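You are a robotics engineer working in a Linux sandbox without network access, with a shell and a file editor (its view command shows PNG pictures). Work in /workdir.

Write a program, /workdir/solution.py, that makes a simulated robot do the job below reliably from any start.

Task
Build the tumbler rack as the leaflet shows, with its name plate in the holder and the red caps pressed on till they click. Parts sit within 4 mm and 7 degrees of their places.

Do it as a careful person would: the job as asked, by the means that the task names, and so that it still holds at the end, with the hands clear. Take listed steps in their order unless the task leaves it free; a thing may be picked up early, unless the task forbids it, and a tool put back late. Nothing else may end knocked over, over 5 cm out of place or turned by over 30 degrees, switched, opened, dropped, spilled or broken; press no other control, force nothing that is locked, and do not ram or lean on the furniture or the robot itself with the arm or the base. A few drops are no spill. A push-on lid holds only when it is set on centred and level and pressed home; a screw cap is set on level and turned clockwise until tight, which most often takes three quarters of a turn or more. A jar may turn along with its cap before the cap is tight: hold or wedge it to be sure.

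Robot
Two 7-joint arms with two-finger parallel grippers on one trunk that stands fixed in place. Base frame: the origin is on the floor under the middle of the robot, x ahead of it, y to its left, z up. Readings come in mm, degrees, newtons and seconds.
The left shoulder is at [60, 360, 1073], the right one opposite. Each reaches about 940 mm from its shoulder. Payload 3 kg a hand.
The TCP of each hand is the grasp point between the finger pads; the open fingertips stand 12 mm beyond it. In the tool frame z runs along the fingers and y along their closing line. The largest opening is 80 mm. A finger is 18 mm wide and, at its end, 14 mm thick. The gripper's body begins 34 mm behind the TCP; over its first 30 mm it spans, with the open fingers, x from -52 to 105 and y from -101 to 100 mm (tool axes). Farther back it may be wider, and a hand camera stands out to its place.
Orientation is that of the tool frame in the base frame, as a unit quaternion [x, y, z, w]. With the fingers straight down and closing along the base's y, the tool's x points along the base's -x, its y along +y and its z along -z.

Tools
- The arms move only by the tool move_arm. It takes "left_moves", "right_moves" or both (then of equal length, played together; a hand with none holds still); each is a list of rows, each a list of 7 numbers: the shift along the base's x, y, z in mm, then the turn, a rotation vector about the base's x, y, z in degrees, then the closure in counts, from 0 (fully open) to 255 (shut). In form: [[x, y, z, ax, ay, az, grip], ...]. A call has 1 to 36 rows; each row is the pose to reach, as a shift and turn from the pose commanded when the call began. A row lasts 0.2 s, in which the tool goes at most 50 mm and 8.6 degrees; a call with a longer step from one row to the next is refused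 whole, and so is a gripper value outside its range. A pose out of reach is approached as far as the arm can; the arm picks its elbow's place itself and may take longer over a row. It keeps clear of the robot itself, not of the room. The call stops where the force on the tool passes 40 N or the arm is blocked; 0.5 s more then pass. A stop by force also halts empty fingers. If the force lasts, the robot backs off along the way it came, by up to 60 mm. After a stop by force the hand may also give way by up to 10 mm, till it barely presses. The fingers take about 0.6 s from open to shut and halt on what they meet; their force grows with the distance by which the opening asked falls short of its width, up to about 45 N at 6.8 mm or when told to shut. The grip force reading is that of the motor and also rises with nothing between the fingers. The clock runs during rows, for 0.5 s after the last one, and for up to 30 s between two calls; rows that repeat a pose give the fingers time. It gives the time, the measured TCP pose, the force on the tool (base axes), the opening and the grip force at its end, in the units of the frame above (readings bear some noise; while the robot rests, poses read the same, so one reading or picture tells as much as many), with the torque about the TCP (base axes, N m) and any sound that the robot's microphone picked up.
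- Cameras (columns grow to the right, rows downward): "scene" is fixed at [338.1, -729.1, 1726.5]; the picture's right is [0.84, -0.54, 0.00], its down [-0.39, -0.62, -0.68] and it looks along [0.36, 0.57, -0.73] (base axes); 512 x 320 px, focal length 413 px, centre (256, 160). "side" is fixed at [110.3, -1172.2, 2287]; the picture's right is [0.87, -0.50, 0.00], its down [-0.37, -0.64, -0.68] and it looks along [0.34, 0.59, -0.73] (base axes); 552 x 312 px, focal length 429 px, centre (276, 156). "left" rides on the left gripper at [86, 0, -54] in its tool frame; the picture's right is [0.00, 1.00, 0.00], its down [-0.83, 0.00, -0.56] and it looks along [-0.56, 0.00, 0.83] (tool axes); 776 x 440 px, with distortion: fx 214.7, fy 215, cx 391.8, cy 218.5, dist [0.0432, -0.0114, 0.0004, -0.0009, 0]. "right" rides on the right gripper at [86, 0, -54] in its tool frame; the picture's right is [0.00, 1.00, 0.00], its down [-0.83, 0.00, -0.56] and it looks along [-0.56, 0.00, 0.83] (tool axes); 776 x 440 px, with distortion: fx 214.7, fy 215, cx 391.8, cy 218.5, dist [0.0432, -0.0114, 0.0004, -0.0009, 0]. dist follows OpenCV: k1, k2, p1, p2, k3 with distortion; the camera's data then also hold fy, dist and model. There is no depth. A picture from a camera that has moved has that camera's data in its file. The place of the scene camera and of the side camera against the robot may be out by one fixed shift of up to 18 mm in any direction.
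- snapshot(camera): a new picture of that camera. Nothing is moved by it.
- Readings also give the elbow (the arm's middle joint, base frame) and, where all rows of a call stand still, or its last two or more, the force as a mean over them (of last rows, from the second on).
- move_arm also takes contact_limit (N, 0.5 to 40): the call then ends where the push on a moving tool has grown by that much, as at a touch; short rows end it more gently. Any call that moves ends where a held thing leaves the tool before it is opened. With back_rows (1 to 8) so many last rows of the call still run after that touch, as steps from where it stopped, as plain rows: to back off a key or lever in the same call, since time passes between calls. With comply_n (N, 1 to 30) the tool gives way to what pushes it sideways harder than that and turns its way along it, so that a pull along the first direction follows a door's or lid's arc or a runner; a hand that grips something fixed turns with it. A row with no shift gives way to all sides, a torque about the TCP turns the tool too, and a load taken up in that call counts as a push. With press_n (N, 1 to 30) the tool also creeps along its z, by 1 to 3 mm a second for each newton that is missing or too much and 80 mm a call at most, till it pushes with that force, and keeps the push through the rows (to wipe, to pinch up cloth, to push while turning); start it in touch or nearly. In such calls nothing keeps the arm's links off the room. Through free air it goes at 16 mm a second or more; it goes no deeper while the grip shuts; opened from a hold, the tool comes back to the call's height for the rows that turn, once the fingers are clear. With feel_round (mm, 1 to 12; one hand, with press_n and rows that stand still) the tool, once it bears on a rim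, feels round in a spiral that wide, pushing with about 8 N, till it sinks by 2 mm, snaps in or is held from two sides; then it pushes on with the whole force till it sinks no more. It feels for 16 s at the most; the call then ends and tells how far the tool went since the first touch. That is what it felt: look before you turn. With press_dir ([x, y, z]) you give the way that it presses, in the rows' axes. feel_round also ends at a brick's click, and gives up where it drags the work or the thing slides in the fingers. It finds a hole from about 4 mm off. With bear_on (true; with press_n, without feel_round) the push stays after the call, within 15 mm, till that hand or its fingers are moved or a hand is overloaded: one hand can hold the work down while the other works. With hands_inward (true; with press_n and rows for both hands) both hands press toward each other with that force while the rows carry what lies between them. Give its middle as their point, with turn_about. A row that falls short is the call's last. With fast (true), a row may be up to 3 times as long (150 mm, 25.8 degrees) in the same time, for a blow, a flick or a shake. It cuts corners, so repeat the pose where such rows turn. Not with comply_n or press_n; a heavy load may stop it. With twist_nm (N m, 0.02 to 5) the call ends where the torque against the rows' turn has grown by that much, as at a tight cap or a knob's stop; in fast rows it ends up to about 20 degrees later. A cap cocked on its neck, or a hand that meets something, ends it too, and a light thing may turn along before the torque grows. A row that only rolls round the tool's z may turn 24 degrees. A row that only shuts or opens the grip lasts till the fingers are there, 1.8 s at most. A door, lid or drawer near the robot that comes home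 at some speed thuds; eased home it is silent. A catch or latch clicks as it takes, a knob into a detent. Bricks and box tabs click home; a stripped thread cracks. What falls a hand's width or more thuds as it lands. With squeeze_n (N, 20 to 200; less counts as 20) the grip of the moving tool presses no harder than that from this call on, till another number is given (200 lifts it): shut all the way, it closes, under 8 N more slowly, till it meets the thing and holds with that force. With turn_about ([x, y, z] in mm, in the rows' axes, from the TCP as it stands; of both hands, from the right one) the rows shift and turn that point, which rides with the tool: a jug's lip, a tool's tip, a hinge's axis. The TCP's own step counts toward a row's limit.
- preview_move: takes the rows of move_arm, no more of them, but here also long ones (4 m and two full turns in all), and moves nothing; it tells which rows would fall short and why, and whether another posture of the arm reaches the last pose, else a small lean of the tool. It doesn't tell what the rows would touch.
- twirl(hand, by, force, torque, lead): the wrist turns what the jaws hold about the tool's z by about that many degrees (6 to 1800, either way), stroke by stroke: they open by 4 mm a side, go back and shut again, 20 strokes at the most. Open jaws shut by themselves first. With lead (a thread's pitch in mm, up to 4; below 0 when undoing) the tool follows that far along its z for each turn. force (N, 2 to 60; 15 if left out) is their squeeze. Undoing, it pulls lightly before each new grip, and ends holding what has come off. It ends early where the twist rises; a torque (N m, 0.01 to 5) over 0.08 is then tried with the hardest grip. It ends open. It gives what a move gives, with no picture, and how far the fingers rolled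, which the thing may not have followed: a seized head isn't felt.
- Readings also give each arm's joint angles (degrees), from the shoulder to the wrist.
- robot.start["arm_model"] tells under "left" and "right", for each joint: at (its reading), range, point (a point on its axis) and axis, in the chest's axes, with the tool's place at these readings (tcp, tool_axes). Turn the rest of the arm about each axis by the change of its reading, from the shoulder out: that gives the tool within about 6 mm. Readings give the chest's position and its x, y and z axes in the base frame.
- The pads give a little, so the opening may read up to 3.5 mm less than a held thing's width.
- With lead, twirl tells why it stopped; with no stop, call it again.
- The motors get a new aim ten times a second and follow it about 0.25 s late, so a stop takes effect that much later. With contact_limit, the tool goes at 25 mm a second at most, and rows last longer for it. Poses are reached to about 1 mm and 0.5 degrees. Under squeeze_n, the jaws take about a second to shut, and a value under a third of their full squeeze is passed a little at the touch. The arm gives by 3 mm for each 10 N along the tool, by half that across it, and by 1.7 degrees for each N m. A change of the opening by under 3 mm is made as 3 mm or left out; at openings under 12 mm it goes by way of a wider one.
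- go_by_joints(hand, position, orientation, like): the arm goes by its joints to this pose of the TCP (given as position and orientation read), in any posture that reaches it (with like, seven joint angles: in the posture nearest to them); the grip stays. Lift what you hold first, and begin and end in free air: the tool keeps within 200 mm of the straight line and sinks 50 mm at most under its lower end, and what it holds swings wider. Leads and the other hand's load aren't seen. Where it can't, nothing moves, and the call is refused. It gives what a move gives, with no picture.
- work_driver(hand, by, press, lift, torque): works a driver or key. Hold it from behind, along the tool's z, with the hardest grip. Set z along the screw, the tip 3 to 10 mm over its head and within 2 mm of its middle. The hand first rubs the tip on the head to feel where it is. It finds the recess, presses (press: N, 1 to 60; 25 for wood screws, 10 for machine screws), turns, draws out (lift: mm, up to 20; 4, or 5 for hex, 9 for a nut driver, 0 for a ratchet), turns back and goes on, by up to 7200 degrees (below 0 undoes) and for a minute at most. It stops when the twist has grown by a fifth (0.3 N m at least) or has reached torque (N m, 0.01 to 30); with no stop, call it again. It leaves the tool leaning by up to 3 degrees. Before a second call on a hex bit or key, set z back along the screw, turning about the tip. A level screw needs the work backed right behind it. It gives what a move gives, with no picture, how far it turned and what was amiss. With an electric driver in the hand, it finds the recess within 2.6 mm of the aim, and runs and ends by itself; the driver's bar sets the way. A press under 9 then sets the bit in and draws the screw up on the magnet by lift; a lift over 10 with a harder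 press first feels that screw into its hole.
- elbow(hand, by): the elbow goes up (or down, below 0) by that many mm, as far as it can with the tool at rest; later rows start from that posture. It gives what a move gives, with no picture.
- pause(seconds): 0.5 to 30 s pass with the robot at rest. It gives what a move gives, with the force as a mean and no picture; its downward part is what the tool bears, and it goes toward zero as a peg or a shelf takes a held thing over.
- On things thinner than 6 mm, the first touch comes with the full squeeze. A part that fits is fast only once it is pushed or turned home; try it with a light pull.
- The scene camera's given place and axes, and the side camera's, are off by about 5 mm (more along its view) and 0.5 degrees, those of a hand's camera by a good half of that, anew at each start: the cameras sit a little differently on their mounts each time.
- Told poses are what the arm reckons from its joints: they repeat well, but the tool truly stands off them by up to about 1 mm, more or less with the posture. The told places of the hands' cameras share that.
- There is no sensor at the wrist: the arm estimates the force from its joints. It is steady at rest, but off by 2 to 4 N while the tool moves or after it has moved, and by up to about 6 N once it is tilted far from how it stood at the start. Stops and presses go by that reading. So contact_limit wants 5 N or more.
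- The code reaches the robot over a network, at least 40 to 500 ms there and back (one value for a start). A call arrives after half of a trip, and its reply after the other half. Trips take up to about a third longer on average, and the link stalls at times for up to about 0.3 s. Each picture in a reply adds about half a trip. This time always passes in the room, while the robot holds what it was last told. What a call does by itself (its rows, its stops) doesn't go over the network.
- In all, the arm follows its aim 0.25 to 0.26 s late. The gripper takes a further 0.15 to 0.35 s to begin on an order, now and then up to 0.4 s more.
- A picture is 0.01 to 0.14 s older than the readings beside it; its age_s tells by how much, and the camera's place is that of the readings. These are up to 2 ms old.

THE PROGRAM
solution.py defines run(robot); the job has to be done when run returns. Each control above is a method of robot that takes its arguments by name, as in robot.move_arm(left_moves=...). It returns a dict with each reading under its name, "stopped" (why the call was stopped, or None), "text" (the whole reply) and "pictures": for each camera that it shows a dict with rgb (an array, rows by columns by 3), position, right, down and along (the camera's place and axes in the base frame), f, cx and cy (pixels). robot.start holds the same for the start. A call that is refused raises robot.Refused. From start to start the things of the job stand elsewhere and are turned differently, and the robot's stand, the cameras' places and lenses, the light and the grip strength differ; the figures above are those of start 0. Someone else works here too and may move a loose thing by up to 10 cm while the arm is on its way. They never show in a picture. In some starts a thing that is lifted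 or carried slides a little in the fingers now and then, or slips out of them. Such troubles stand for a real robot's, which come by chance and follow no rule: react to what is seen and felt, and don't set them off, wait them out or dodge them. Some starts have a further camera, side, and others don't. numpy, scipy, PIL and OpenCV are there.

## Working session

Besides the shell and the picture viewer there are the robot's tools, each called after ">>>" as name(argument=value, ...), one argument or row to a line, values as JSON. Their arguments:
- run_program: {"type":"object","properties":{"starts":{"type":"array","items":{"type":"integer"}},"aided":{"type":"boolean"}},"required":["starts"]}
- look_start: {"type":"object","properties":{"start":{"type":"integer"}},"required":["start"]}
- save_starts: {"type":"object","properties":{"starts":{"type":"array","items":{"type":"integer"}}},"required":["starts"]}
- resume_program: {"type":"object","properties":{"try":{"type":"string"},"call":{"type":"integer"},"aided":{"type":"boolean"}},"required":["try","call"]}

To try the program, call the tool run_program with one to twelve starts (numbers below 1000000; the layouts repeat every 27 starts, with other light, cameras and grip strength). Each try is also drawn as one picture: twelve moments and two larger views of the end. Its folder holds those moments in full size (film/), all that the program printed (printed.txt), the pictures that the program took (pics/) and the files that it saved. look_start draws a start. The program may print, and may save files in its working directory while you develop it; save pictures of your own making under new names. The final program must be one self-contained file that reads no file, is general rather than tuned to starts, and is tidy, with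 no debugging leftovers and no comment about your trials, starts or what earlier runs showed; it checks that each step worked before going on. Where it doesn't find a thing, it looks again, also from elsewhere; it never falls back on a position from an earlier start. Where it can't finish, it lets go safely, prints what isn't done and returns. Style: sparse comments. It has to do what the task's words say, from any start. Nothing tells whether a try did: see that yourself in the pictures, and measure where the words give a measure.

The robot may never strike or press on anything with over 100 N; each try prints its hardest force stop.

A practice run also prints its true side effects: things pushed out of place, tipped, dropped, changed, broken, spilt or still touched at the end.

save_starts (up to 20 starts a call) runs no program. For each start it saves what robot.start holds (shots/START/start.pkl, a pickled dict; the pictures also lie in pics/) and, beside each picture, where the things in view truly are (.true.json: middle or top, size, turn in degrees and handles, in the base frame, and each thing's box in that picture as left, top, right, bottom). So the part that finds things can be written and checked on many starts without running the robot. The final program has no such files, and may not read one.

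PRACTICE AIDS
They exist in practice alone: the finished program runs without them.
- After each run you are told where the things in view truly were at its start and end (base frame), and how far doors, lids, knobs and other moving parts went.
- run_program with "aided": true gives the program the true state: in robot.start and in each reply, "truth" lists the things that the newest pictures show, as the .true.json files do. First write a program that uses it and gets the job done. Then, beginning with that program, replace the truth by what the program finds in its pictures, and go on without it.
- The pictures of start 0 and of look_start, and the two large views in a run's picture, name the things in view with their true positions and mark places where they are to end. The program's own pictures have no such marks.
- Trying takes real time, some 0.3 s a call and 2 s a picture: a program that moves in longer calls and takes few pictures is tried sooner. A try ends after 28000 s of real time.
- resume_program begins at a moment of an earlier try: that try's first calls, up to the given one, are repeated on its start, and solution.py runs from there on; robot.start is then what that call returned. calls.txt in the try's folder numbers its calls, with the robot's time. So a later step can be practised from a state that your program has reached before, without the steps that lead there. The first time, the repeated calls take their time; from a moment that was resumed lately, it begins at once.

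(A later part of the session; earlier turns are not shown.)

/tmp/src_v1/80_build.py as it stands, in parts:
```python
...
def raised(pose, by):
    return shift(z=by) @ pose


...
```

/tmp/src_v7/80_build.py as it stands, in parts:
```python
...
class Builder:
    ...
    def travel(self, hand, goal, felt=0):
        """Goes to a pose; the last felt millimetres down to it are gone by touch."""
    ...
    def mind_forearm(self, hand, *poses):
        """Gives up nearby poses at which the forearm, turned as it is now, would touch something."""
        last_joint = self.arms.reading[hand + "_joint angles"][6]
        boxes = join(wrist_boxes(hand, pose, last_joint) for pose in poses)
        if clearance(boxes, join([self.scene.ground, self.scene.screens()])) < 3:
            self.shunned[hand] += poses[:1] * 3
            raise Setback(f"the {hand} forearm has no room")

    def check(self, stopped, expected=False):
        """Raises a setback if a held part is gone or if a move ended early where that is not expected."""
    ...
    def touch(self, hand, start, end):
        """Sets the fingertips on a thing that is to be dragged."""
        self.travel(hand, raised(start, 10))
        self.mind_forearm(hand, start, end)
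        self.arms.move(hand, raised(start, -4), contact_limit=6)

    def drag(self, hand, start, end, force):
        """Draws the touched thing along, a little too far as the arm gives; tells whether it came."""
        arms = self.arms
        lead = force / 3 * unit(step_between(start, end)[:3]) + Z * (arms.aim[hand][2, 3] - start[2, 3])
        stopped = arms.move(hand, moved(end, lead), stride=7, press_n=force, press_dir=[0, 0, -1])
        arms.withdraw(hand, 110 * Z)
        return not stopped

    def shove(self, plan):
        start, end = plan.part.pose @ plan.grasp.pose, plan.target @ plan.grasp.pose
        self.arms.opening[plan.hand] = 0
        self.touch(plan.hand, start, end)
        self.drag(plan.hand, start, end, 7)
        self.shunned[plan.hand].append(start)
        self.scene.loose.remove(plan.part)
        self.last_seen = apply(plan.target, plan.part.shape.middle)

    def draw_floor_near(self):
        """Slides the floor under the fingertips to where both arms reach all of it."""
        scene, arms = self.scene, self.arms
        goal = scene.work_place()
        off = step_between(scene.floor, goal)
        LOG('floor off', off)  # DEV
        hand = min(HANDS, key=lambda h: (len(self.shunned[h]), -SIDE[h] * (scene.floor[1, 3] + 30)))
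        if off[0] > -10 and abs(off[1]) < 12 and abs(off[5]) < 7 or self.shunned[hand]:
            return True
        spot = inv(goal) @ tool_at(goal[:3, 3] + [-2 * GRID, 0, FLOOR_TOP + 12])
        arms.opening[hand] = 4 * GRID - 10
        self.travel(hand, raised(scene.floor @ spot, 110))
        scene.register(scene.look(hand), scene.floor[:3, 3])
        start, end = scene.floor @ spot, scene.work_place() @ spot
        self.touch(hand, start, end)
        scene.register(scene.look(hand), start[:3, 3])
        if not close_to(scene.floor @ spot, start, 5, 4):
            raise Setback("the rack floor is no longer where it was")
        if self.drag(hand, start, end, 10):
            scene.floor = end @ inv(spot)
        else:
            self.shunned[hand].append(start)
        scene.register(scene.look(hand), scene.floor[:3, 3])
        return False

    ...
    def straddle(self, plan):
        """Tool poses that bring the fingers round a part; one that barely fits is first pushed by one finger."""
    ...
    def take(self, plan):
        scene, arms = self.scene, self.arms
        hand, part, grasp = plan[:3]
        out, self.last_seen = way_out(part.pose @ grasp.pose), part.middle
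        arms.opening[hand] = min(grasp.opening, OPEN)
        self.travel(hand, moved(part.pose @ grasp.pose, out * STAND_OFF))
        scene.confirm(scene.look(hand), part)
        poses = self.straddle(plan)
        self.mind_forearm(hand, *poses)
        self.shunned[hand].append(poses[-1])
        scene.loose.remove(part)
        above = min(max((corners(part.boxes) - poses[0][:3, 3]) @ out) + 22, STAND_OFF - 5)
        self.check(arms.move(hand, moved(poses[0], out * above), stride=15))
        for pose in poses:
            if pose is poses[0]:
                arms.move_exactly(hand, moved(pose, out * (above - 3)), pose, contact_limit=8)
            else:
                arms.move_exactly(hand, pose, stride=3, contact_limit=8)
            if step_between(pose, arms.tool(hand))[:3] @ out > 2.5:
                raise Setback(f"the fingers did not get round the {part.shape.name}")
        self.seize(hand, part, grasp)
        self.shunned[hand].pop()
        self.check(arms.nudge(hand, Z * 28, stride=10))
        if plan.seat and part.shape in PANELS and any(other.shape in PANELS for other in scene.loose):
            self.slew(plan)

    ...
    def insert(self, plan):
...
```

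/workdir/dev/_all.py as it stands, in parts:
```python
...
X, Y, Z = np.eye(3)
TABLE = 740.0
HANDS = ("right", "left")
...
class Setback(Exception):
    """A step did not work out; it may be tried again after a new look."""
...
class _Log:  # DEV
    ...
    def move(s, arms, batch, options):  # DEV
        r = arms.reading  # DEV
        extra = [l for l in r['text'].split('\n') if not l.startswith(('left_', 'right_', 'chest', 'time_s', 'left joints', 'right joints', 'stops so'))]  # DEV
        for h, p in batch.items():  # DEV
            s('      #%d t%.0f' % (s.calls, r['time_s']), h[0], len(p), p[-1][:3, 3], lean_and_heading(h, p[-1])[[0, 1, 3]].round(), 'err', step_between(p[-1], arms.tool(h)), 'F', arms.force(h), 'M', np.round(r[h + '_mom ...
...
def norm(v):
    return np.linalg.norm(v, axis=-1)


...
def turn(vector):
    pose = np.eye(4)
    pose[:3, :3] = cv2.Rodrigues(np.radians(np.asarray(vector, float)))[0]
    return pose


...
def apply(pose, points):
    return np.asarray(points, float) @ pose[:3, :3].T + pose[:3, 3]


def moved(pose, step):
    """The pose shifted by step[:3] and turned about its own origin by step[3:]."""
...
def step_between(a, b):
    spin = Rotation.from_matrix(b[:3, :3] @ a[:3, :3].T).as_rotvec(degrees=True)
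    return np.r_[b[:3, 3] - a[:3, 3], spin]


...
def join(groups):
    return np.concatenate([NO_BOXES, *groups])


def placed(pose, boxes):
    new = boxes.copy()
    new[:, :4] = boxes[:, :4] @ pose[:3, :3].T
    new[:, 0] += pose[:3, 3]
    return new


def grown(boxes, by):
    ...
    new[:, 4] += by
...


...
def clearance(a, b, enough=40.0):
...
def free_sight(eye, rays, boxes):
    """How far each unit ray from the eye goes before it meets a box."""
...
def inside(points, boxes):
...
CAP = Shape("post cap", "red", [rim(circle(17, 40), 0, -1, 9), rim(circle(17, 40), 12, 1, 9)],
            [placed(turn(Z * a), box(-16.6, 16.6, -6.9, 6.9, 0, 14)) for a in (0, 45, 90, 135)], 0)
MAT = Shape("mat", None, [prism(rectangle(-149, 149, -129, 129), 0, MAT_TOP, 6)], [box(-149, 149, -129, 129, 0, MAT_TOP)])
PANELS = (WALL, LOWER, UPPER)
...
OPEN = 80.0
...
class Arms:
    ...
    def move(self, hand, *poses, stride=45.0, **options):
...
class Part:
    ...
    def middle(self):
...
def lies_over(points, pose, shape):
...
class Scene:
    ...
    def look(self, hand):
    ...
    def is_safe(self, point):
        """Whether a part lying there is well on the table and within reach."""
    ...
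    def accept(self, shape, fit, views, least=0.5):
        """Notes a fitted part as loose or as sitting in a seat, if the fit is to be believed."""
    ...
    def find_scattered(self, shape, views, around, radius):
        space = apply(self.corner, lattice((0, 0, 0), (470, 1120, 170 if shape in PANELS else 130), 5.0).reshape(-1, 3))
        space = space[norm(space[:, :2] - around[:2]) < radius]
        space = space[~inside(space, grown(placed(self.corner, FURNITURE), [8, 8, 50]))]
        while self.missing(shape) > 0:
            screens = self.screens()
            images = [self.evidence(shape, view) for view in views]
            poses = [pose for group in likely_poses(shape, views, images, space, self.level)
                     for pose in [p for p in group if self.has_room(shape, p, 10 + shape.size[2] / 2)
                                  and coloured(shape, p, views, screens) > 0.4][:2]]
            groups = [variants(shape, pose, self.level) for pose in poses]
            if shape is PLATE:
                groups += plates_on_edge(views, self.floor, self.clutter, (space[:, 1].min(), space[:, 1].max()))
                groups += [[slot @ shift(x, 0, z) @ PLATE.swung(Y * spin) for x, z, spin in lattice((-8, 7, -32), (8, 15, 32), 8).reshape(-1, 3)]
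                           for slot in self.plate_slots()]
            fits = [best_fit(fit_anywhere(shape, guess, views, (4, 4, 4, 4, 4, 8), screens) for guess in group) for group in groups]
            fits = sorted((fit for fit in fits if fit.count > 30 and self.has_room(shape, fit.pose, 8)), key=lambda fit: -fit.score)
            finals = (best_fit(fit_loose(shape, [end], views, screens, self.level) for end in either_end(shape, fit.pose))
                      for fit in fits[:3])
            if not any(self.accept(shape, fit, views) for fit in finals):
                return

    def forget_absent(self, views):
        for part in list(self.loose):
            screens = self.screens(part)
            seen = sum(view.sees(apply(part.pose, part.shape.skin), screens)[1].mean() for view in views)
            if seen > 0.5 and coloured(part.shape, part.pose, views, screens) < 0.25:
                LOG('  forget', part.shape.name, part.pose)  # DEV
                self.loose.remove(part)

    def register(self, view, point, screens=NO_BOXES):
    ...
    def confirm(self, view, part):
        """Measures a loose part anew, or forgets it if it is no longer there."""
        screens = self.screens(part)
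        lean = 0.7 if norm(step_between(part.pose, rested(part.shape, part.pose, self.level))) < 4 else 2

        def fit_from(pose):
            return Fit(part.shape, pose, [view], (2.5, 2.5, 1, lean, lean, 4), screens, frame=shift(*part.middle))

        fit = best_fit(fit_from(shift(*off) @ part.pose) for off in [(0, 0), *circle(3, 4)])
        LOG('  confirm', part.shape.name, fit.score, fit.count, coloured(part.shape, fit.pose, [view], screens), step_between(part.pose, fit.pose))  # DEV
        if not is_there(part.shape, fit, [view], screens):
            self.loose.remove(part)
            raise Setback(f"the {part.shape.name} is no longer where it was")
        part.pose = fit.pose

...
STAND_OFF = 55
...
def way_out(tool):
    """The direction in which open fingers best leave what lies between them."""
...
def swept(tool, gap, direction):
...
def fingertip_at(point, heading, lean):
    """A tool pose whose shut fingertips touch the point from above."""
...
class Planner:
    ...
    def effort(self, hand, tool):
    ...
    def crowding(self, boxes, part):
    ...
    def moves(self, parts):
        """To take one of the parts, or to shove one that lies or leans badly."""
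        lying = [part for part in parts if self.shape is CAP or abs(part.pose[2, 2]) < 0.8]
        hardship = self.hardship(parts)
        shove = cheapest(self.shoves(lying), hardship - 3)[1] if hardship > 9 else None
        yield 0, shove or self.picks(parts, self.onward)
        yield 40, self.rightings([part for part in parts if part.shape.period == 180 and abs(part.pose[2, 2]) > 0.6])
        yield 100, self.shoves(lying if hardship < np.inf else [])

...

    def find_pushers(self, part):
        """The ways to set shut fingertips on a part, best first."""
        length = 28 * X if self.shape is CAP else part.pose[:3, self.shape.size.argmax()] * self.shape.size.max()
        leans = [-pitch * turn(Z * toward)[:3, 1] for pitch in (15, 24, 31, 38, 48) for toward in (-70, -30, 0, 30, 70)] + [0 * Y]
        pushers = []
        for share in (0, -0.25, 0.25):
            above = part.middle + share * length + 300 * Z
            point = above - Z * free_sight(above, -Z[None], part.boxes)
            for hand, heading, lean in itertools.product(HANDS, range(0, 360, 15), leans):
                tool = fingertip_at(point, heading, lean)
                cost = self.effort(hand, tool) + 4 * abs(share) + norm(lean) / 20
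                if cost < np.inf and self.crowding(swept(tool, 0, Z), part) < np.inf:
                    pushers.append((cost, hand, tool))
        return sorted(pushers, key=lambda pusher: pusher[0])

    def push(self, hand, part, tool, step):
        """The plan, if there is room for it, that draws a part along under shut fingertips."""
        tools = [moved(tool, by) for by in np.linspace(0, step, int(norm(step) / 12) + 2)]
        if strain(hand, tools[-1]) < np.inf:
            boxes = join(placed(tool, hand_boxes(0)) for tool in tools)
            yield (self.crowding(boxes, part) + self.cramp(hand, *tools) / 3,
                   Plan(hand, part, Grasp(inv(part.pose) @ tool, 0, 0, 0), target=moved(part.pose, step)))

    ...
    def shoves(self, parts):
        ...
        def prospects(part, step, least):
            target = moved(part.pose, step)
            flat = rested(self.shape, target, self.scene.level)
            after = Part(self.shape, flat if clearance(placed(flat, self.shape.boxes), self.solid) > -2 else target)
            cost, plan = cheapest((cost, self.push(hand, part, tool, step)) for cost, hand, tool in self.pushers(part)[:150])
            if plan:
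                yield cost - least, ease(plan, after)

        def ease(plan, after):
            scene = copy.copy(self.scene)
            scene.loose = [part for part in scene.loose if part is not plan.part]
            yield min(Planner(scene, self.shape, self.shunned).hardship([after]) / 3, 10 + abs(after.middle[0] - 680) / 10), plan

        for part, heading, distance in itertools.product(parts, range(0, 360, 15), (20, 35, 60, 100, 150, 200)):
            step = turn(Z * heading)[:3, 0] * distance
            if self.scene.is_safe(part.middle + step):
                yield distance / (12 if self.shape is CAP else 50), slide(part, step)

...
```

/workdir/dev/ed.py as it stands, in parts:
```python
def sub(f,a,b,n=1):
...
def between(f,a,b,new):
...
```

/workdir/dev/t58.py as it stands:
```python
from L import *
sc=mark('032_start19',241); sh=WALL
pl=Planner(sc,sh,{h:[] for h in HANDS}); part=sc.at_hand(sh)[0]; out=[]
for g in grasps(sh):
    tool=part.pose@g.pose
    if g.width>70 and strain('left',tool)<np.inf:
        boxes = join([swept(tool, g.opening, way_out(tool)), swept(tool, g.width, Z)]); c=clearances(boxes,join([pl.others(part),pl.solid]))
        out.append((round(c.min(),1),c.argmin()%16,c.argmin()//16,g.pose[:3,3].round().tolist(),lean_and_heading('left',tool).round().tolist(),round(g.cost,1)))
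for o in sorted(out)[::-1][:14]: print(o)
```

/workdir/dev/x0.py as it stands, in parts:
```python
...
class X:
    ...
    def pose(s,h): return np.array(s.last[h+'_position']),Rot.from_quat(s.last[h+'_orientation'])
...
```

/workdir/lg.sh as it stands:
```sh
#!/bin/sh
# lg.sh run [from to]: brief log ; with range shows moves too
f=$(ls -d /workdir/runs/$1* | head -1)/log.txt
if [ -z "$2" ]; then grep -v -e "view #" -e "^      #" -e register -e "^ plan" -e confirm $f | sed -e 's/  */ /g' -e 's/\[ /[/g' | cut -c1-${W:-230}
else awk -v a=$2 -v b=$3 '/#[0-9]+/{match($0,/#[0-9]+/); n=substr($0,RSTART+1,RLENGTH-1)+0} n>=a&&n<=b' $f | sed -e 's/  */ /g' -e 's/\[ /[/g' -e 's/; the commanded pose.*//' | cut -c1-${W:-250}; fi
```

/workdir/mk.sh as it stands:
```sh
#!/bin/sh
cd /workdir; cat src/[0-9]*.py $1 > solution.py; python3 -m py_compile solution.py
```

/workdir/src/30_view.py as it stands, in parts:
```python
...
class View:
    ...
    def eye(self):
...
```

```bash
cd /workdir/dev; sed -i 's/241/int(sys.argv[1])/; s/:14\]/:6]/' t58.py; echo "print(sc.mats['left'][:3,3],rel(sc.mats['left'],part.pose)); print(cheapest(pl.openings())[0])" >> t58.py; for m in 284; do python3 t58.py $m | sed 's/np.[a-z]*64//g'; done; python3 t55.py "('032_start19','rack wall',285,3,(670,530))" | cut -c1-200 | grep -v '^   '; cd ..; ./lg.sh 032_start19 281 284 | cut -c1-260; ./lg.sh 032_start19 245 248 | grep '#'| cut -c1-260;  ./lg.sh 032_start19 257 260 | grep '#'| cut -c1-260
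```

```text
  not rack wall [757.24 497.34 747.7 ] yaw -1.1 tilt 0.2 0.18 626 0.36 0 []
  not rack wall [758.84 528.96 748.35] yaw 0.3 tilt 1.1 0.20 607 0.55 0 []
  not rack wall [759.98 563.   748.43] yaw -0.0 tilt 2.1 0.18 593 0.37 0 []
  found rack wall [671.69 494.73 777.05] yaw 9.3 tilt 89.2 0.88 542 0.92 0 []
floor [698.94  42.5  740.  ] 3.640525374183837 mat [756.07 482.45 740.03] -0.14514268476734943
upper divider [755.84 375.02 747.45] yaw -0.2 tilt 0.1
upper divider [756.12 405.95 747.61] yaw -0.2 tilt 0.1
lower divider [756.17 437.12 747.73] yaw -0.2 tilt 0.1
lower divider [756.26 468.09 747.51] yaw -0.1 tilt 0.0
post cap [ 814.7  -320.06  748.67] yaw 12.3 tilt 0.0
post cap [ 815.75 -261.18  748.8 ] yaw -8.2 tilt 0.0
post cap [ 787.87 -209.56  748.58] yaw -8.0 tilt 0.0
rack wall [671.69 494.73 777.05] yaw 9.3 tilt 89.2
hard 8.550564587637657 pushers 966
[ 0.02 10.   10.   10.   10.   10.  ]
(np.float64(4.112589355178806), Plan(hand='left', part=<_all.Part object at 0x7fbf5db01070>, grasp=Grasp(pose=array([[ -0.77,   0.63,  -0.  , -54.48],
 #281 t558 l 15 [761.2 533.7 803.2] [-0. -0. -75.] err [0.3 -0.4 0.1 -0.3 -0.2 -0.1] F [0.7 0.3 -0.5] M gap 0.00 q [-34 55 27 81 -28 51 -75] 
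 #282 t559 l 1 [761.2 533.7 789.2] [-0. -0. -75.] err [0.3 0.1 3.7 -0.2 -0. -0.1] F [0.9 0.4 1. ] M [0.13, -0.1, 0.01] gap 0.00 q [-34 56 26 81 -28 50 -75] {'contact_limit': 6} stopped in row 1 (left hand): the force on the tool changed by as much as
 #283 t563 l 15 [658.8 533.7 792.9] [-0. -0. -75.] err [2.3 0.1 -0.1 0.2 -0.1 0.1] F [4.9 0.2 4.2] M [0.13, 0.15, -0.03] gap 0.00 q [-42 41 26 108 -29 37 -72] {'press_n': 7, 'press_dir': [0, 0, -1]} 
 #284 t564 l 3 [661.1 533.8 907.4] [0. -0. -75.] err [-2.7 -0.3 -4.5 0.1 0.2 -0.2] F [1.7 1.2 -0.7] M gap 0.00 q [-46 29 32 110 -21 47 -78] 
MARK 284 1313 s real
 #245 t417 l 15 [773. 447.8 802.9] [-0. -0. -75.] err [0.3 0.3 0.8 -0. 0.3 -0.2] F [1.7 1.7 -0.8] M gap 0.00 q [-20 51 16 83 -17 48 -73] 
 #246 t419 l 1 [773. 447.8 788.9] [-0. -0. -75.] err [-0. 0.3 4.2 -0. 0.3 -0.2] F [1.4 0.4 1.6] M [0.1, 0.05, -0.03] gap 0.00 q [-20 52 16 82 -17 48 -73] {'contact_limit': 6} stopped in row 1 (left hand): the force on the tool changed by as much as w
 #247 t421 l 9 [773. 510.2 793.1] [-0. -0. -75.] err [0.3 -1.1 -0.2 -0.1 -0.1 -0. ] F [0.4 -3.7 8. ] M [-0.11, -0.06, -0.15] gap 0.00 q [-24 54 15 79 -16 49 -78] {'press_n': 7, 'press_dir': [0, 0, -1]} 
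 #248 t422 l 3 [773.3 509.1 907.5] [-0. -0. -75.] err [-0.5 1. -2.1 0.1 -0.1 0. ] F [0.9 1.1 0.7] M gap 0.00 q [-25 44 17 81 -14 58 -80] 
 #257 t464 l 14 [776.5 480.7 802.7] [-0. -0. -75.] err [0.7 0.1 0. -0. 0.2 -0.1] F [0.6 0.1 1.6] M gap 0.00 q [-25 54 20 80 -22 50 -74] 
 #258 t466 l 1 [776.5 480.7 788.7] [-0. -0. -75.] err [0.7 -0.1 4.5 -0. 0.2 -0.1] F [0.8 1.7 2.1] M [-0.03, 0.1, 0.08] gap 0.00 q [-25 55 20 79 -22 50 -74] {'contact_limit': 6} stopped in row 1 (left hand): the force on the tool changed by as much as
 #259 t467 l 9 [760.4 540.9 793.2] [-0. -0. -75.] err [8.8 -35.2 -0.2 0. 0. -0.1] F [0.3 1.7 2.8] M [0.09, -0.21, -0.04] gap 9.80 q [-27 54 20 80 -22 49 -76] {'press_n': 7, 'press_dir': [0, 0, -1]} stopped in row 6 (left hand): the force on the tool 
 #260 t468 l 3 [769.2 505.7 907.6] [-0. -0. -75.] err [0.9 0. -1. -0.1 0.1 -0. ] F [1.7 1. 0.6] M gap 0.00 q [-29 44 23 82 -18 58 -77] Traceback (most recent call last):
  File "/workdir/dev/t58.py", line 3, in <module>
    pl=Planner(sc,sh,{h:[] for h in HANDS}); part=sc.at_hand(sh)[0]; out=[]
                                                  ~~~~~~~~~~~~~~^^^
IndexError: list index out of range
```

```bash
cd /workdir; cat dev/t45.py; cat dev/t41.py; grep -h "found" runs/02[1-9]*/log.txt runs/03*/log.txt | grep -e wall -e divider | sed -e 's/[][]/ /g' | awk '{if ($11 < 0.5+18/$12) print $2,$4,$5,$6,$8,$10,$11,$12,$13}' | awk '$6>3 || $4>750 || $4<746' | sort | uniq | head -20; cd dev; python3 t55.py "('032_start24','lower divider',401,3,(770,260))" | cut -c1-200 | grep -v -e '^   ' -e cap
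```

```text
from L import *
CASES=[('028_start2',WALL,322,(600,20)),('028_start4',POST,189,(720,-104)),('028_start8',WALL,238,(660,150)),('028_start14',LOWER,261,(690,240)),
('025',UPPER,128,(709,-36)),('025',LOWER,50,(722,115)),('025',LOWER,76,(755,174)),('024',WALL,13,(769,64)),('024',WALL,74,(729,220)),('028_start16',PLATE,64,(631,-171))]
for run,sh,first,at in [CASES[int(c)] for c in sys.argv[1:]]:
    ns=[n for n in vlist(run) if n>=first]; sc=mkscene(vw(run,ns[0]).state)
    for k,r in ((3,230),(5,330),(8,500)):
        vs=[vw(run,n) for n in ns[:k]]; LOG.file=open('/tmp/l%d.txt'%os.getpid(),'w'); t=time.time()
        sc.follow_mats(vs); sc.forget_absent(vs); sc.find_in_stands(vs); sc.find_scattered(sh,vs,np.array(at),r)
        if not sc.missing(sh):
            for later in STEPS[STEPS.index(sh)+1:]: sc.find_scattered(later,vs,np.array(at),r)
        print(run,first,k,'%.0fs'%(time.time()-t),[sc.missing(s) for s in STEPS],' | '.join(l.strip()[:120] for l in open(LOG.file.name) if 'found' in l or 'forget' in l),flush=True)
        if not sc.missing(sh): break
    t=time.time(); cost,p=cheapest(Planner(sc,sh,{h:[] for h in HANDS}).openings())
    print('    plan %.1f'%cost,p and (p.hand,p.part.middle.round(),'seat' if p.seat else 'HAND' if p.next_grasp else 'spot' if p.grasp.width else 'shove',p.grasp.pose[:3,3],p.grasp.width),'%.0fs'%(time.time()-t),flush=True)
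from L import *
name=sys.argv[1]
for run in sys.argv[2:]:
    n=None; seen=set()
    for l in open(rundir(run)+'/log.txt'):
        m=re.match(r'MARK (\d+)',l)
        if m: n=int(m[1])
        if l.startswith('PLAN '+name):
            sc=mark(run,n); sh=SHAPES[name]
            if sc.missing(sh):
                m=re.search(r'from \[(.*?)\] yaw (\S+) tilt (\S+)',l)
                if float(m[3])>3 or sc.missing(sh)>1: continue
                sc.loose.append(Part(sh,upright(*map(float,m[1].split()),float(m[2]))))
            elif os.environ.get('ONLY'): continue
            t=time.time(); cost,p=cheapest(Planner(sc,sh,{h:[] for h in HANDS}).openings())
            old=re.sub(r'\s+',' ',l); m=re.match(r'PLAN .*? (left|right) (\S+) from (\[.*?\]).* to (\[.*?\]).* (\w+) grasp.*\) (\[.*?\]) (\[.*?\])',old)
            if p and abs(cost-float(m[2]))<0.3: continue
            print(run,n,'old',*m.groups())
            print('      new',*((p.hand,round(cost,1),p.part.pose[:2,3].round(),p.target[:2,3].round(),'seat' if p.seat else 'HANDOVER' if p.next_grasp else 'SPOT' if p.grasp.width else 'SHOVE',lean_and_heading(p.hand,p.part.pose@p.grasp.pose).round(),lean_and_heading(p.hand,p.target@p.grasp.pose).round()) if p else (None,)),'%.0fs'%(time.time()-t),flush=True)
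  not lower divider [781.07 321.05 748.05] yaw -4.9 tilt 0.3 0.19 687 0.30 0 []
  not lower divider [779.   349.25 748.39] yaw -4.4 tilt 0.8 0.12 809 0.16 0 []
  found lower divider [776.57 290.28 828.49] yaw 133.3 tilt 89.9 0.89 785 0.96 0 []
floor [696.59  -2.01 740.  ] -0.1912360663271624 mat [778.45 338.54 740.05] -4.56123546137298
lower divider [774.85 292.17 748.09] yaw -4.6 tilt 0.1
upper divider [759.61 242.3  747.73] yaw 4.9 tilt 0.2
upper divider [772.76 260.82 748.85] yaw 175.4 tilt 0.1
lower divider [776.57 290.28 828.49] yaw 133.3 tilt 89.9
hard 6.757948110446939 pushers 359
[-26.13 -25.83  -0.28  -0.24  -0.19   7.85]
(np.float64(3.1864833991842043), Plan(hand='left', part=<_all.Part object at 0x7f2a69d76510>, grasp=Grasp(pose=array([[-0.76,  0.65,  0.  , 62.9 ],
hard 9.665805791475956 pushers 1362
[-0.84 -0.28  0.28 10.   10.   10.  ]
(np.float64(4.6338020699911535), Plan(hand='left', part=<_all.Part object at 0x7f2a69717050>, grasp=Grasp(pose=array([[  0.97,  -0.23,   0.  , -63.01],awk: cmd. line:1: (FILENAME=- FNR=71) fatal: division by zero attempted
```

```bash
cd /workdir && cat dev/ed.py && python3 - <<'E'
import sys; sys.path.insert(0,'/workdir/dev')
from ed import *
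between(P,'    def find_pushers(self, part):','    def push(self, hand','''    def overhang(self, part, pose, point):
        """How far a point lies outside of the places where the part, so posed, bears on things."""
        outline = apply(pose, self.shape.edges[:, :3])
        feet = np.float32(outline[inside(outline, grown(join([self.solid, self.others(part)]), 3.5)), :2])
        return max(0, -cv2.pointPolygonTest(cv2.convexHull(feet), tuple(point[:2]), True)) if len(feet) else np.inf

    def find_pushers(self, part):
        """The ways to set shut fingertips on a part without tipping it, best first."""
        sides = 28 * np.eye(3) if self.shape is CAP else (part.pose[:3, :3] * self.shape.size).T[np.argsort(-self.shape.size)]
        leans = [-pitch * turn(Z * toward)[:3, 1] for pitch in (15, 24, 31, 38, 48) for toward in (-70, -30, 0, 30, 70)] + [0 * Y]
        pushers = []
        for share in [(0, 0), (-0.25, 0), (0.25, 0), *itertools.product((-0.42, 0.42), (0, -0.3, 0.3))]:
            above = part.middle + share @ sides[:2] + 300 * Z
            point = above - Z * free_sight(above, -Z[None], part.boxes)
            tipping = min(self.overhang(part, part.pose, point), norm(share @ sides[:2])) / 3
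            for hand, heading, lean in itertools.product(HANDS, range(0, 360, 15), leans * (abs(share[0]) < 0.3 or len(pushers) < 40)):
                tool = fingertip_at(point, heading, lean)
                cost = self.effort(hand, tool) + 4 * norm(share) + tipping + norm(lean) / 20
                if cost < np.inf and self.crowding(swept(tool, 0, Z), part) < np.inf:
                    pushers.append((cost, hand, tool))
        return sorted(pushers, key=lambda pusher: pusher[0])

''')
sub(P,'''            after = Part(self.shape, flat if clearance(placed(flat, self.shape.boxes), self.solid) > -2 else target)
''','''            sinks = self.overhang(part, target, part.middle + step) and clearance(placed(flat, self.shape.boxes), self.solid) > -2
            after = Part(self.shape, flat if sinks else target)
''')
sub(P,'''            if self.scene.is_safe(part.middle + step):
''','''            on_comb = lies_over(part.middle, comb, MAT) and part.middle[2] > TABLE + 25
            if self.scene.is_safe(part.middle + step) and not (on_comb and abs(step @ comb[:3, 1]) > 20):
''')
sub(P,'''        for part, heading, distance in itertools.product(parts, range(0, 360, 15), (20, 35''','''        comb = self.scene.mats["left"]  # a drag across its teeth takes the mat along
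        for part, heading, distance in itertools.product(parts, range(0, 360, 15), (20, 35''')
between(B,'    def shove(self, plan):','    def draw_floor_near','''    def approach(self, plan, out):
        """Stands off a part and measures it again; from then on it counts as disturbed and the pose as tried."""
        hand, part, grasp = plan[:3]
        self.last_seen = part.middle
        self.arms.opening[hand] = min(grasp.opening, OPEN)
        self.shunned[hand].append(part.pose @ grasp.pose)
        try:
            self.travel(hand, moved(part.pose @ grasp.pose, out * STAND_OFF))
        finally:
            self.scene.loose.remove(part)
        self.scene.confirm(self.scene.look(hand), part)
        return part.pose @ grasp.pose

    def shove(self, plan):
        step = step_between(plan.part.pose, plan.target)
        start = self.approach(plan, Z)
        self.touch(plan.hand, start, moved(start, step))
        self.drag(plan.hand, start, moved(start, step), 7)
        self.last_seen = plan.part.middle + step[:3]

''')
between(B,'''        out, self.last_seen = way_out(''','        above = min(max(','''        out = way_out(part.pose @ grasp.pose)
        self.approach(plan, out)
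        poses = self.straddle(plan)
        self.mind_forearm(hand, *poses)
''')
sub(S,'''            self.loose.remove(part)
            raise Setback(f"the {part.shape.name} is no longer''','''            raise Setback(f"the {part.shape.name} is no longer''')
sub(S,'"""Measures a loose part anew, or forgets it if it is no longer there."""','"""Measures a loose part anew."""')
sub(B,'''        self.travel(hand, raised(start, 10))
        self.mind_forearm(hand, start, end)
''','''        self.mind_forearm(hand, start, end)
        self.check(self.arms.move(hand, raised(start, 14), stride=15))
''')
sub(S,'if not any(self.accept(shape, fit, views) for fit in finals):','if not any(self.accept(shape, fit, views, 0.5 + (shape in PANELS) * 18 / (fit.count + 1)) for fit in finals):')
E
sed -n '/def touch/,/def reachable/p' src/80_build.py; grep -h "^  found" runs/02[1-9]*/log.txt runs/03*/log.txt | grep -e wall -e divider | sed -e 's/[][]/ /g' | awk '{if ($11 < 0.5+18/($12+1)) print $2,$4,$5,$6,$8,$10,$11,$12,$13}' | awk '$6>3 || $4>750 || $4<746' | sort | uniq | head -20
```

```text
def sub(f,a,b,n=1):
    f='/workdir/src/'+f; s=open(f).read(); assert s.count(a)==n,(f,a,s.count(a)); open(f,'w').write(s.replace(a,b))
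def between(f,a,b,new):
    f='/workdir/src/'+f; s=open(f).read(); assert s.count(a)==1,(a,s.count(a)); i=s.index(a); j=s.index(b,i) if b else len(s); open(f,'w').write(s[:i]+new+s[j:])
H,D,G,SH,V,F,A,S,P,B='00_head.py 01_dev.py 10_geom.py 20_shapes.py 30_view.py 40_find.py 50_arms.py 60_scene.py 70_plan.py 80_build.py'.split()
    def touch(self, hand, start, end):
        """Sets the fingertips on a thing that is to be dragged."""
        self.mind_forearm(hand, start, end)
        self.check(self.arms.move(hand, raised(start, 14), stride=15))
        self.arms.move(hand, raised(start, -4), contact_limit=6)

    def drag(self, hand, start, end, force):
        """Draws the touched thing along, a little too far as the arm gives; tells whether it came."""
        arms = self.arms
        lead = force / 3 * unit(step_between(start, end)[:3]) + Z * (arms.aim[hand][2, 3] - start[2, 3])
        stopped = arms.move(hand, moved(end, lead), stride=7, press_n=force, press_dir=[0, 0, -1])
        arms.withdraw(hand, 110 * Z)
        return not stopped

    def approach(self, plan, out):
        """Stands off a part and measures it again; from then on it counts as disturbed and the pose as tried."""
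        hand, part, grasp = plan[:3]
        self.last_seen = part.middle
        self.arms.opening[hand] = min(grasp.opening, OPEN)
        self.shunned[hand].append(part.pose @ grasp.pose)
        try:
            self.travel(hand, moved(part.pose @ grasp.pose, out * STAND_OFF))
        finally:
            self.scene.loose.remove(part)
        self.scene.confirm(self.scene.look(hand), part)
        return part.pose @ grasp.pose

    def shove(self, plan):
        step = step_between(plan.part.pose, plan.target)
        start = self.approach(plan, Z)
        self.touch(plan.hand, start, moved(start, step))
        self.drag(plan.hand, start, moved(start, step), 7)
        self.last_seen = plan.part.middle + step[:3]

    def draw_floor_near(self):
        """Slides the floor under the fingertips to where both arms reach all of it."""
        scene, arms = self.scene, self.arms
        goal = scene.work_place()
        off = step_between(scene.floor, goal)
        LOG('floor off', off)  # DEV
        hand = min(HANDS, key=lambda h: (len(self.shunned[h]), -SIDE[h] * (scene.floor[1, 3] + 30)))
        if off[0] > -10 and abs(off[1]) < 12 and abs(off[5]) < 7 or self.shunned[hand]:
            return True
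        spot = inv(goal) @ tool_at(goal[:3, 3] + [-2 * GRID, 0, FLOOR_TOP + 12])
        arms.opening[hand] = 4 * GRID - 10
        self.travel(hand, raised(scene.floor @ spot, 110))
        scene.register(scene.look(hand), scene.floor[:3, 3])
        start, end = scene.floor @ spot, scene.work_place() @ spot
        self.touch(hand, start, end)
        scene.register(scene.look(hand), start[:3, 3])
        if not close_to(scene.floor @ spot, start, 5, 4):
            raise Setback("the rack floor is no longer where it was")
        if self.drag(hand, start, end, 10):
            scene.floor = end @ inv(spot)
        else:
            self.shunned[hand].append(start)
        scene.register(scene.look(hand), scene.floor[:3, 3])
        return False

    def reachable(self, hand, *poses):
rack 586.3 653.5 750.6 -81.3 89.9 0.51 62 0.91
rack 605. 644. 750.8 -82.3 90.0 0.51 49 1.00
rack 775. 300.7 745.4 -2.7 4.0 0.48 312 0.78
```

```bash
cd /workdir && python3 - <<'E'
import sys; sys.path.insert(0,'/workdir/dev')
from ed import *
sub(B,'''        self.check(self.arms.move(hand, raised(start, 14), stride=15))
''','''        self.travel(hand, raised(start, 10))
''')
sub(B,'''        try:
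            self.travel(hand, moved(part.pose @ grasp.pose, out * STAND_OFF))
        finally:
            self.scene.loose.remove(part)
''','''        self.travel(hand, moved(part.pose @ grasp.pose, out * STAND_OFF))
        self.scene.loose.remove(part)
''')
E
cd dev; (python3 t53.py "[('032_start24','lower divider',440,3,(725,174)),('032_start24','lower divider',401,3,(770,260)),('032_start19','rack wall',249,3,(777,450)),('032_start19','rack wall',285,3,(670,530)),('032_start24','rack wall',332,3,(680,0)),('032_start24','rack wall',267,3,(750,260))]"; python3 t45.py 0 1) & python3 t45.py 2 3 4 5 6 7 8 9; wait
```

```text
032_start24 440 3 7s 0 found lower divider [725.76 212.1  751.51] yaw -0.4 tilt 96.5 0.92 308 0.96 0 []
028_start8 238 3 12s [0, 0, 0, 0, 0, 0] found rack wall [673.03 175.79 760.39] yaw -41.6 tilt 83.8 0.78 594 0.97 0 ['upper divider'] | found upper divider [770.41 191.68 747.85] yaw -0.9 tilt 0.2 0.69 614 1.00 0 []
    plan 0.0 ('left', array([647., 147., 765.]), 'shove', array([-42.72,  18.09,  35.63]), 0) 6s
    plan 0.0 ('left', array([726., 173., 747.]), 'shove', array([-102.97,   21.63,   40.18]), 0, array([-19.  , -32.91,   0.  , -90.  ]), array([-100.,    0.,    0.])) 12s
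032_start24 401 3 8s 0 found lower divider [776.57 290.28 828.49] yaw 133.3 tilt 89.9 0.89 785 0.96 0 []
028_start14 261 3 17s [0, 0, 0, 0, 0, 0] found lower divider [687.34 263.03 781.08] yaw -34.5 tilt 109.5 0.86 674 0.94 0 ['upper divider', 'upper divider'] | found upper divider [827.59 246.53 747.95] yaw 176.4 tilt 0.2 0.78 579 0.97 0 [] | found upper divider [800.34 276.29 747.69] yaw -179.8 tilt 0.3 0.81 552 0.99 0 []
    plan 22.2 ('left', array([668., 232., 768.]), 'HAND', array([-52.  ,  10.45,  39.  ]), np.float64(78.0)) 2s
    plan 0.0 ('left', array([748., 264., 829.]), 'shove', array([ -0.01, -14.8 ,  39.03]), 0, array([ -0.,  -0.,   0., -60.]), array([-10.  , -17.32,   0.  ])) 16s
025 128 3 8s [0, 0, 0, 0, 0, 0] found upper divider [715.26  21.88 826.25] yaw 163.3 tilt 18.4 0.86 766 1.00 0 []
    plan 1.3 ('right', array([703.,  25., 863.]), 'seat', array([ 0.,  0., 68.]), np.float64(5.0)) 0s
032_start19 249 3 7s 0 found rack wall [780.87 441.43 776.92] yaw 6.3 tilt 89.4 0.82 706 0.89 0 []
    plan 224.9 ('left', array([777., 481., 777.]), 'HAND', array([-18.  ,  -1.29,  39.87]), np.float64(79.0), array([-15.34,  -1.77,   0.  ,   6.29]), array([-120.3 , -382.12,  142.93])) 2s
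025 50 3 10s [0, 0, 0, 1, 0, 0] 
032_start19 285 3 8s 0 found rack wall [671.69 494.73 777.05] yaw 9.3 tilt 89.2 0.88 542 0.92 0 []
    plan 221.9 ('left', array([665., 534., 778.]), 'HAND', array([-77.  ,  -1.69,  39.5 ]), np.float64(79.0), array([  3.96, -19.7 ,   0.  ,   9.12]), array([   3.29, -423.49,  226.32])) 1s
025 50 5 10s [0, 0, 0, 0, 0, 0] found lower divider [754.56 174.69 837.45] yaw -58.5 tilt 85.4 0.83 1327 0.91 0 []
    plan 20.4 ('left', array([721., 155., 841.]), 'HAND', array([52.  , -0.65, 39.  ]), np.float64(78.0)) 2s
032_start24 332 3 7s 0 found rack wall [681.13   4.01 767.75] yaw -98.6 tilt 89.9 0.80 600 0.98 0 []
    plan 0.0 ('right', array([720.,  -2., 768.]), 'shove', array([  0.01, -15.3 ,  39.52]), 0, array([ 0., -0.,  0., 30.]), array([-20.,   0.,   0.])) 4s
025 76 3 8s [0, 0, 0, 0, 0, 0] found lower divider [789.65 193.4  834.62] yaw 110.6 tilt 86.6 0.79 778 0.93 0 []
032_start24 267 3 7s 0 found rack wall [748.93 282.27 830.01] yaw -19.2 tilt 90.3 0.82 686 0.99 0 []
    plan 22.2 ('left', array([753., 180., 837.]), 'HAND', array([  0.  , -10.45,  39.  ]), np.float64(78.0)) 4s
    plan 24.5 ('left', array([736., 245., 830.]), 'HAND', array([52.  , -0.65, 39.5 ]), np.float64(79.0), array([  0.3 ,  -0.02,   0.  , -19.15]), array([ -73.66, -254.79,  173.09])) 6s
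024 13 3 10s [0, 0, 0, 0, 0, 0] found rack wall [726.07  96.27 767.57] yaw 113.7 tilt 89.9 0.79 698 0.97 0 []
028_start2 322 3 10s [0, 0, 0, 0, 0, 3] found lower divider [782.82 327.26 747.4 ] yaw -5.5 tilt 0.0 0.76 350 0.89 0 [] | found rack wall [592.73  29.51 809.23] yaw -88.1 tilt 26.1 0.80 771 0.95 0 []
    plan 0.6 ('right', array([587.,  13., 845.]), 'seat', array([ 0.,  0., 69.]), np.float64(6.0)) 0s
    plan 0.0 ('left', array([762., 112., 768.]), 'shove', array([-0.  , 15.3 , 39.52]), 0) 7s
028_start4 189 3 7s [0, 0, 0, 0, 0, 1] found corner post [ 708.66 -104.8   761.83] yaw -83.2 tilt 89.9 0.75 343 0.95 0 ['post cap']
024 74 3 9s [0, 0, 0, 0, 0, 0] found rack wall [752.74 280.56 749.57] yaw 177.1 tilt 8.4 0.65 512 0.68 0 []
    plan 200.0 ('right', array([762., -98., 762.]), 'shove', array([  0.03, -26.3 ,  53.53]), 0) 6s
    plan 0.0 ('left', array([762., 112., 768.]), 'shove', array([  0.  , -15.3 ,  39.53]), 0) 7s
028_start16 64 3 12s [0, 0, 0, 0, 0, 0] found name plate [ 630.47 -170.88  747.75] yaw 87.8 tilt 0.2 0.96 399 0.50 0 []
    plan 200.8 ('right', array([ 631., -171.,  773.]), 'seat', array([ 0.,  0., 42.]), 5) 0s
```

```bash
cd /workdir && python3 - <<'E'
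import sys; sys.path.insert(0,'/workdir/dev')
from ed import *
sub(P,"if hardship > 9 else None","if hardship > (11 if self.shape in PANELS else 9) else None")
E
cd dev; sed -i 's/abs(cost-float(m\[2\]))<0.3/abs((cost-float(m[2])+100)%200-100)<0.6/' t41.py; (python3 t41.py "corner post" 027_start55 027_start64 027_start74;  python3 t41.py "rack wall" 027_start55 027_start64)  & (python3 t41.py "post cap" 027_start55 027_start64 027_start74 027_start86; python3 t41.py "lower divider" 027_start55 027_start64); wait; cd ..; echo '{"drop":{"name plate":0.5,"corner post":0.12,"rack wall":0.3,"lower divider":0.45,"upper divider":0.55,"post cap":0.35},"seed":4,"late":7}' > cfg.json; ./mk.sh dev/drops.py; cp -r src /tmp/src_v8
```

```text
027_start55 327 old right 206.99 [ 863.3 -439.1 740.1] [581.1 118.9 844. ] seat [-18. -9. 0. 116.] [-17. -10. 0. 120.]
      new right 206.0 [ 863. -439.] [581. 119.] seat [-18.  -9.   0. 116.] [-17. -10.   0. 120.] 0s
027_start74 385 old right 305.89 [ 915.8 -319.4 747.9] [ 905.8 -302.1 747.9] SHOVE [ 0. -31. 0. 135.] [ 0. -31. 0. 135.]
      new right 214.5 [ 916. -319.] [ 589. -194.] SPOT [-13. -25.   0. -28.] [  8. -27.   0.  16.] 4s
027_start74 397 old right 305.42 [ 906.8 -302.9 747.8] [ 901.6 -283.6 747.8] SHOVE [ -0. -31. 0. 0.] [ -0. -31. 0. 0.]
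      new right 212.6 [ 907. -303.] [ 589. -194.] SPOT [ -0. -28.   0.  -0.] [  8. -27.   0.  16.] 5s
027_start74 409 old right 305.34 [ 901.4 -284. 748.2] [ 906.6 -303.4 748.2] SHOVE [ -0. -31. 0. -0.] [ -0. -31. 0. 0.]
      new right 212.7 [ 901. -284.] [ 589. -193.] SPOT [  0. -28.   0.   0.] [  8. -27.   0.  16.] 5s
027_start74 421 old right 305.45 [ 906.5 -302.1 747.9] [ 906.5 -282.1 747.9] SHOVE [ 0. -31. 0. 30.] [ 0. -31. 0. 30.]
      new right 212.6 [ 906. -302.] [ 589. -194.] SPOT [ -0. -28.   0.  -0.] [  8. -27.   0.  16.] 5s
027_start74 433 old right 218.02 [ 905.8 -284. 748. ] [816.2 166.2 844. ] seat [ 1. -52. 0. 181.] [ 27. -44. 0. 211.]
      new right 212.7 [ 906. -284.] [ 590. -194.] SPOT [  1. -28.   0.   1.] [  8. -27.   0.  16.] 5s
027_start74 447 old right 223.92 [ 905.9 -283.8 747.9] [ 660.8 -144.3 748. ] SPOT [ 1. -28. 0. 1.] [ 25. -13. 0. 61.]
      new right 212.6 [ 906. -284.] [ 589. -194.] SPOT [  1. -28.   0.   1.] [  8. -27.   0.  16.] 5s
027_start74 463 old right 214.56 [ 660.8 -144.3 748. ] [816.2 166.2 844. ] seat [ 51. -12. 0. -104.] [ 27. -44. 0. 211.]
      new right 209.9 [ 661. -144.] [ 589. -194.] SPOT [ 0.  0. -0. 91.] [ 0.  0. -0. 91.] 3s
```

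```bash
cd /workdir; diff <(sed -n '/def find_spots/,/return spots/p' runs/027_start74/solution.py) <(sed -n '/def find_spots/,/return spots/p' solution.py); W=300 ./lg.sh 027_start74 | sed -n '/MARK 385/,/MARK 409/p' | cut -c1-300 | sed 's/np.float64//g' | head -30
```

```text
5c5
<         for x, y in [(0, 0), *itertools.product((-90, -40, 10), (-290, -240, -190, 190, 240))]:
---
>         for x, y in [(0, 0), *itertools.product((-112, -75, -40, 10), (-290, -240, -195, 190, 240))]:
11c11,12
<                     spots.append((cheapest(self.picks([Part(shape, spot)], self.to_seats))[0] + 2 * (x < -50), spot))
---
>                     near_edge = (x < -50) * shape.size[2] / 15
>                     spots.append((cheapest(self.picks([Part(shape, spot)], self.to_seats), 25)[0] + near_edge, spot))
MARK 385 2013 s real
 mat left 0.89 74 0.89 [-0.6 1.3 -0. 0. 0. 0.1]
 mat right 0.91 553 0.91 [-0.2 0.3 0. -0. 0. 0. ]
 found post cap [915.8 -319.4 747.9] yaw 17.0 tilt 0.1 0.93 108 0.98 0
PLAN post cap right 305.89 from [915.8 -319.4 747.9] yaw 17.0 tilt 0.1 to [905.8 -302.1 747.9] yaw 17.0 tilt 0.1 SHOVE grasp [6.8 0.2 32.2] (0, 0) [0. -31. 0. 135.] [0. -31. 0. 135.] 19.29 27.91
MARK 397 2125 s real
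 mat left 0.84 140 0.84 [0.4 0.9 -0. -0. 0. 0.1]
 mat right 0.90 531 0.90 [0.4 0.3 -0. -0. 0. 0. ]
 found post cap [906.8 -302.9 747.8] yaw -0.1 tilt 0.1 0.91 109 0.98 0
PLAN post cap right 305.42 from [906.8 -302.9 747.8] yaw -0.1 tilt 0.1 to [901.6 -283.6 747.8] yaw -0.1 tilt 0.1 SHOVE grasp [1.4 0. 29.2] (0, 0) [-0. -31. 0. 0.] [-0. -31. 0. 0.] 31.29 34.71
MARK 409 2240 s real
```

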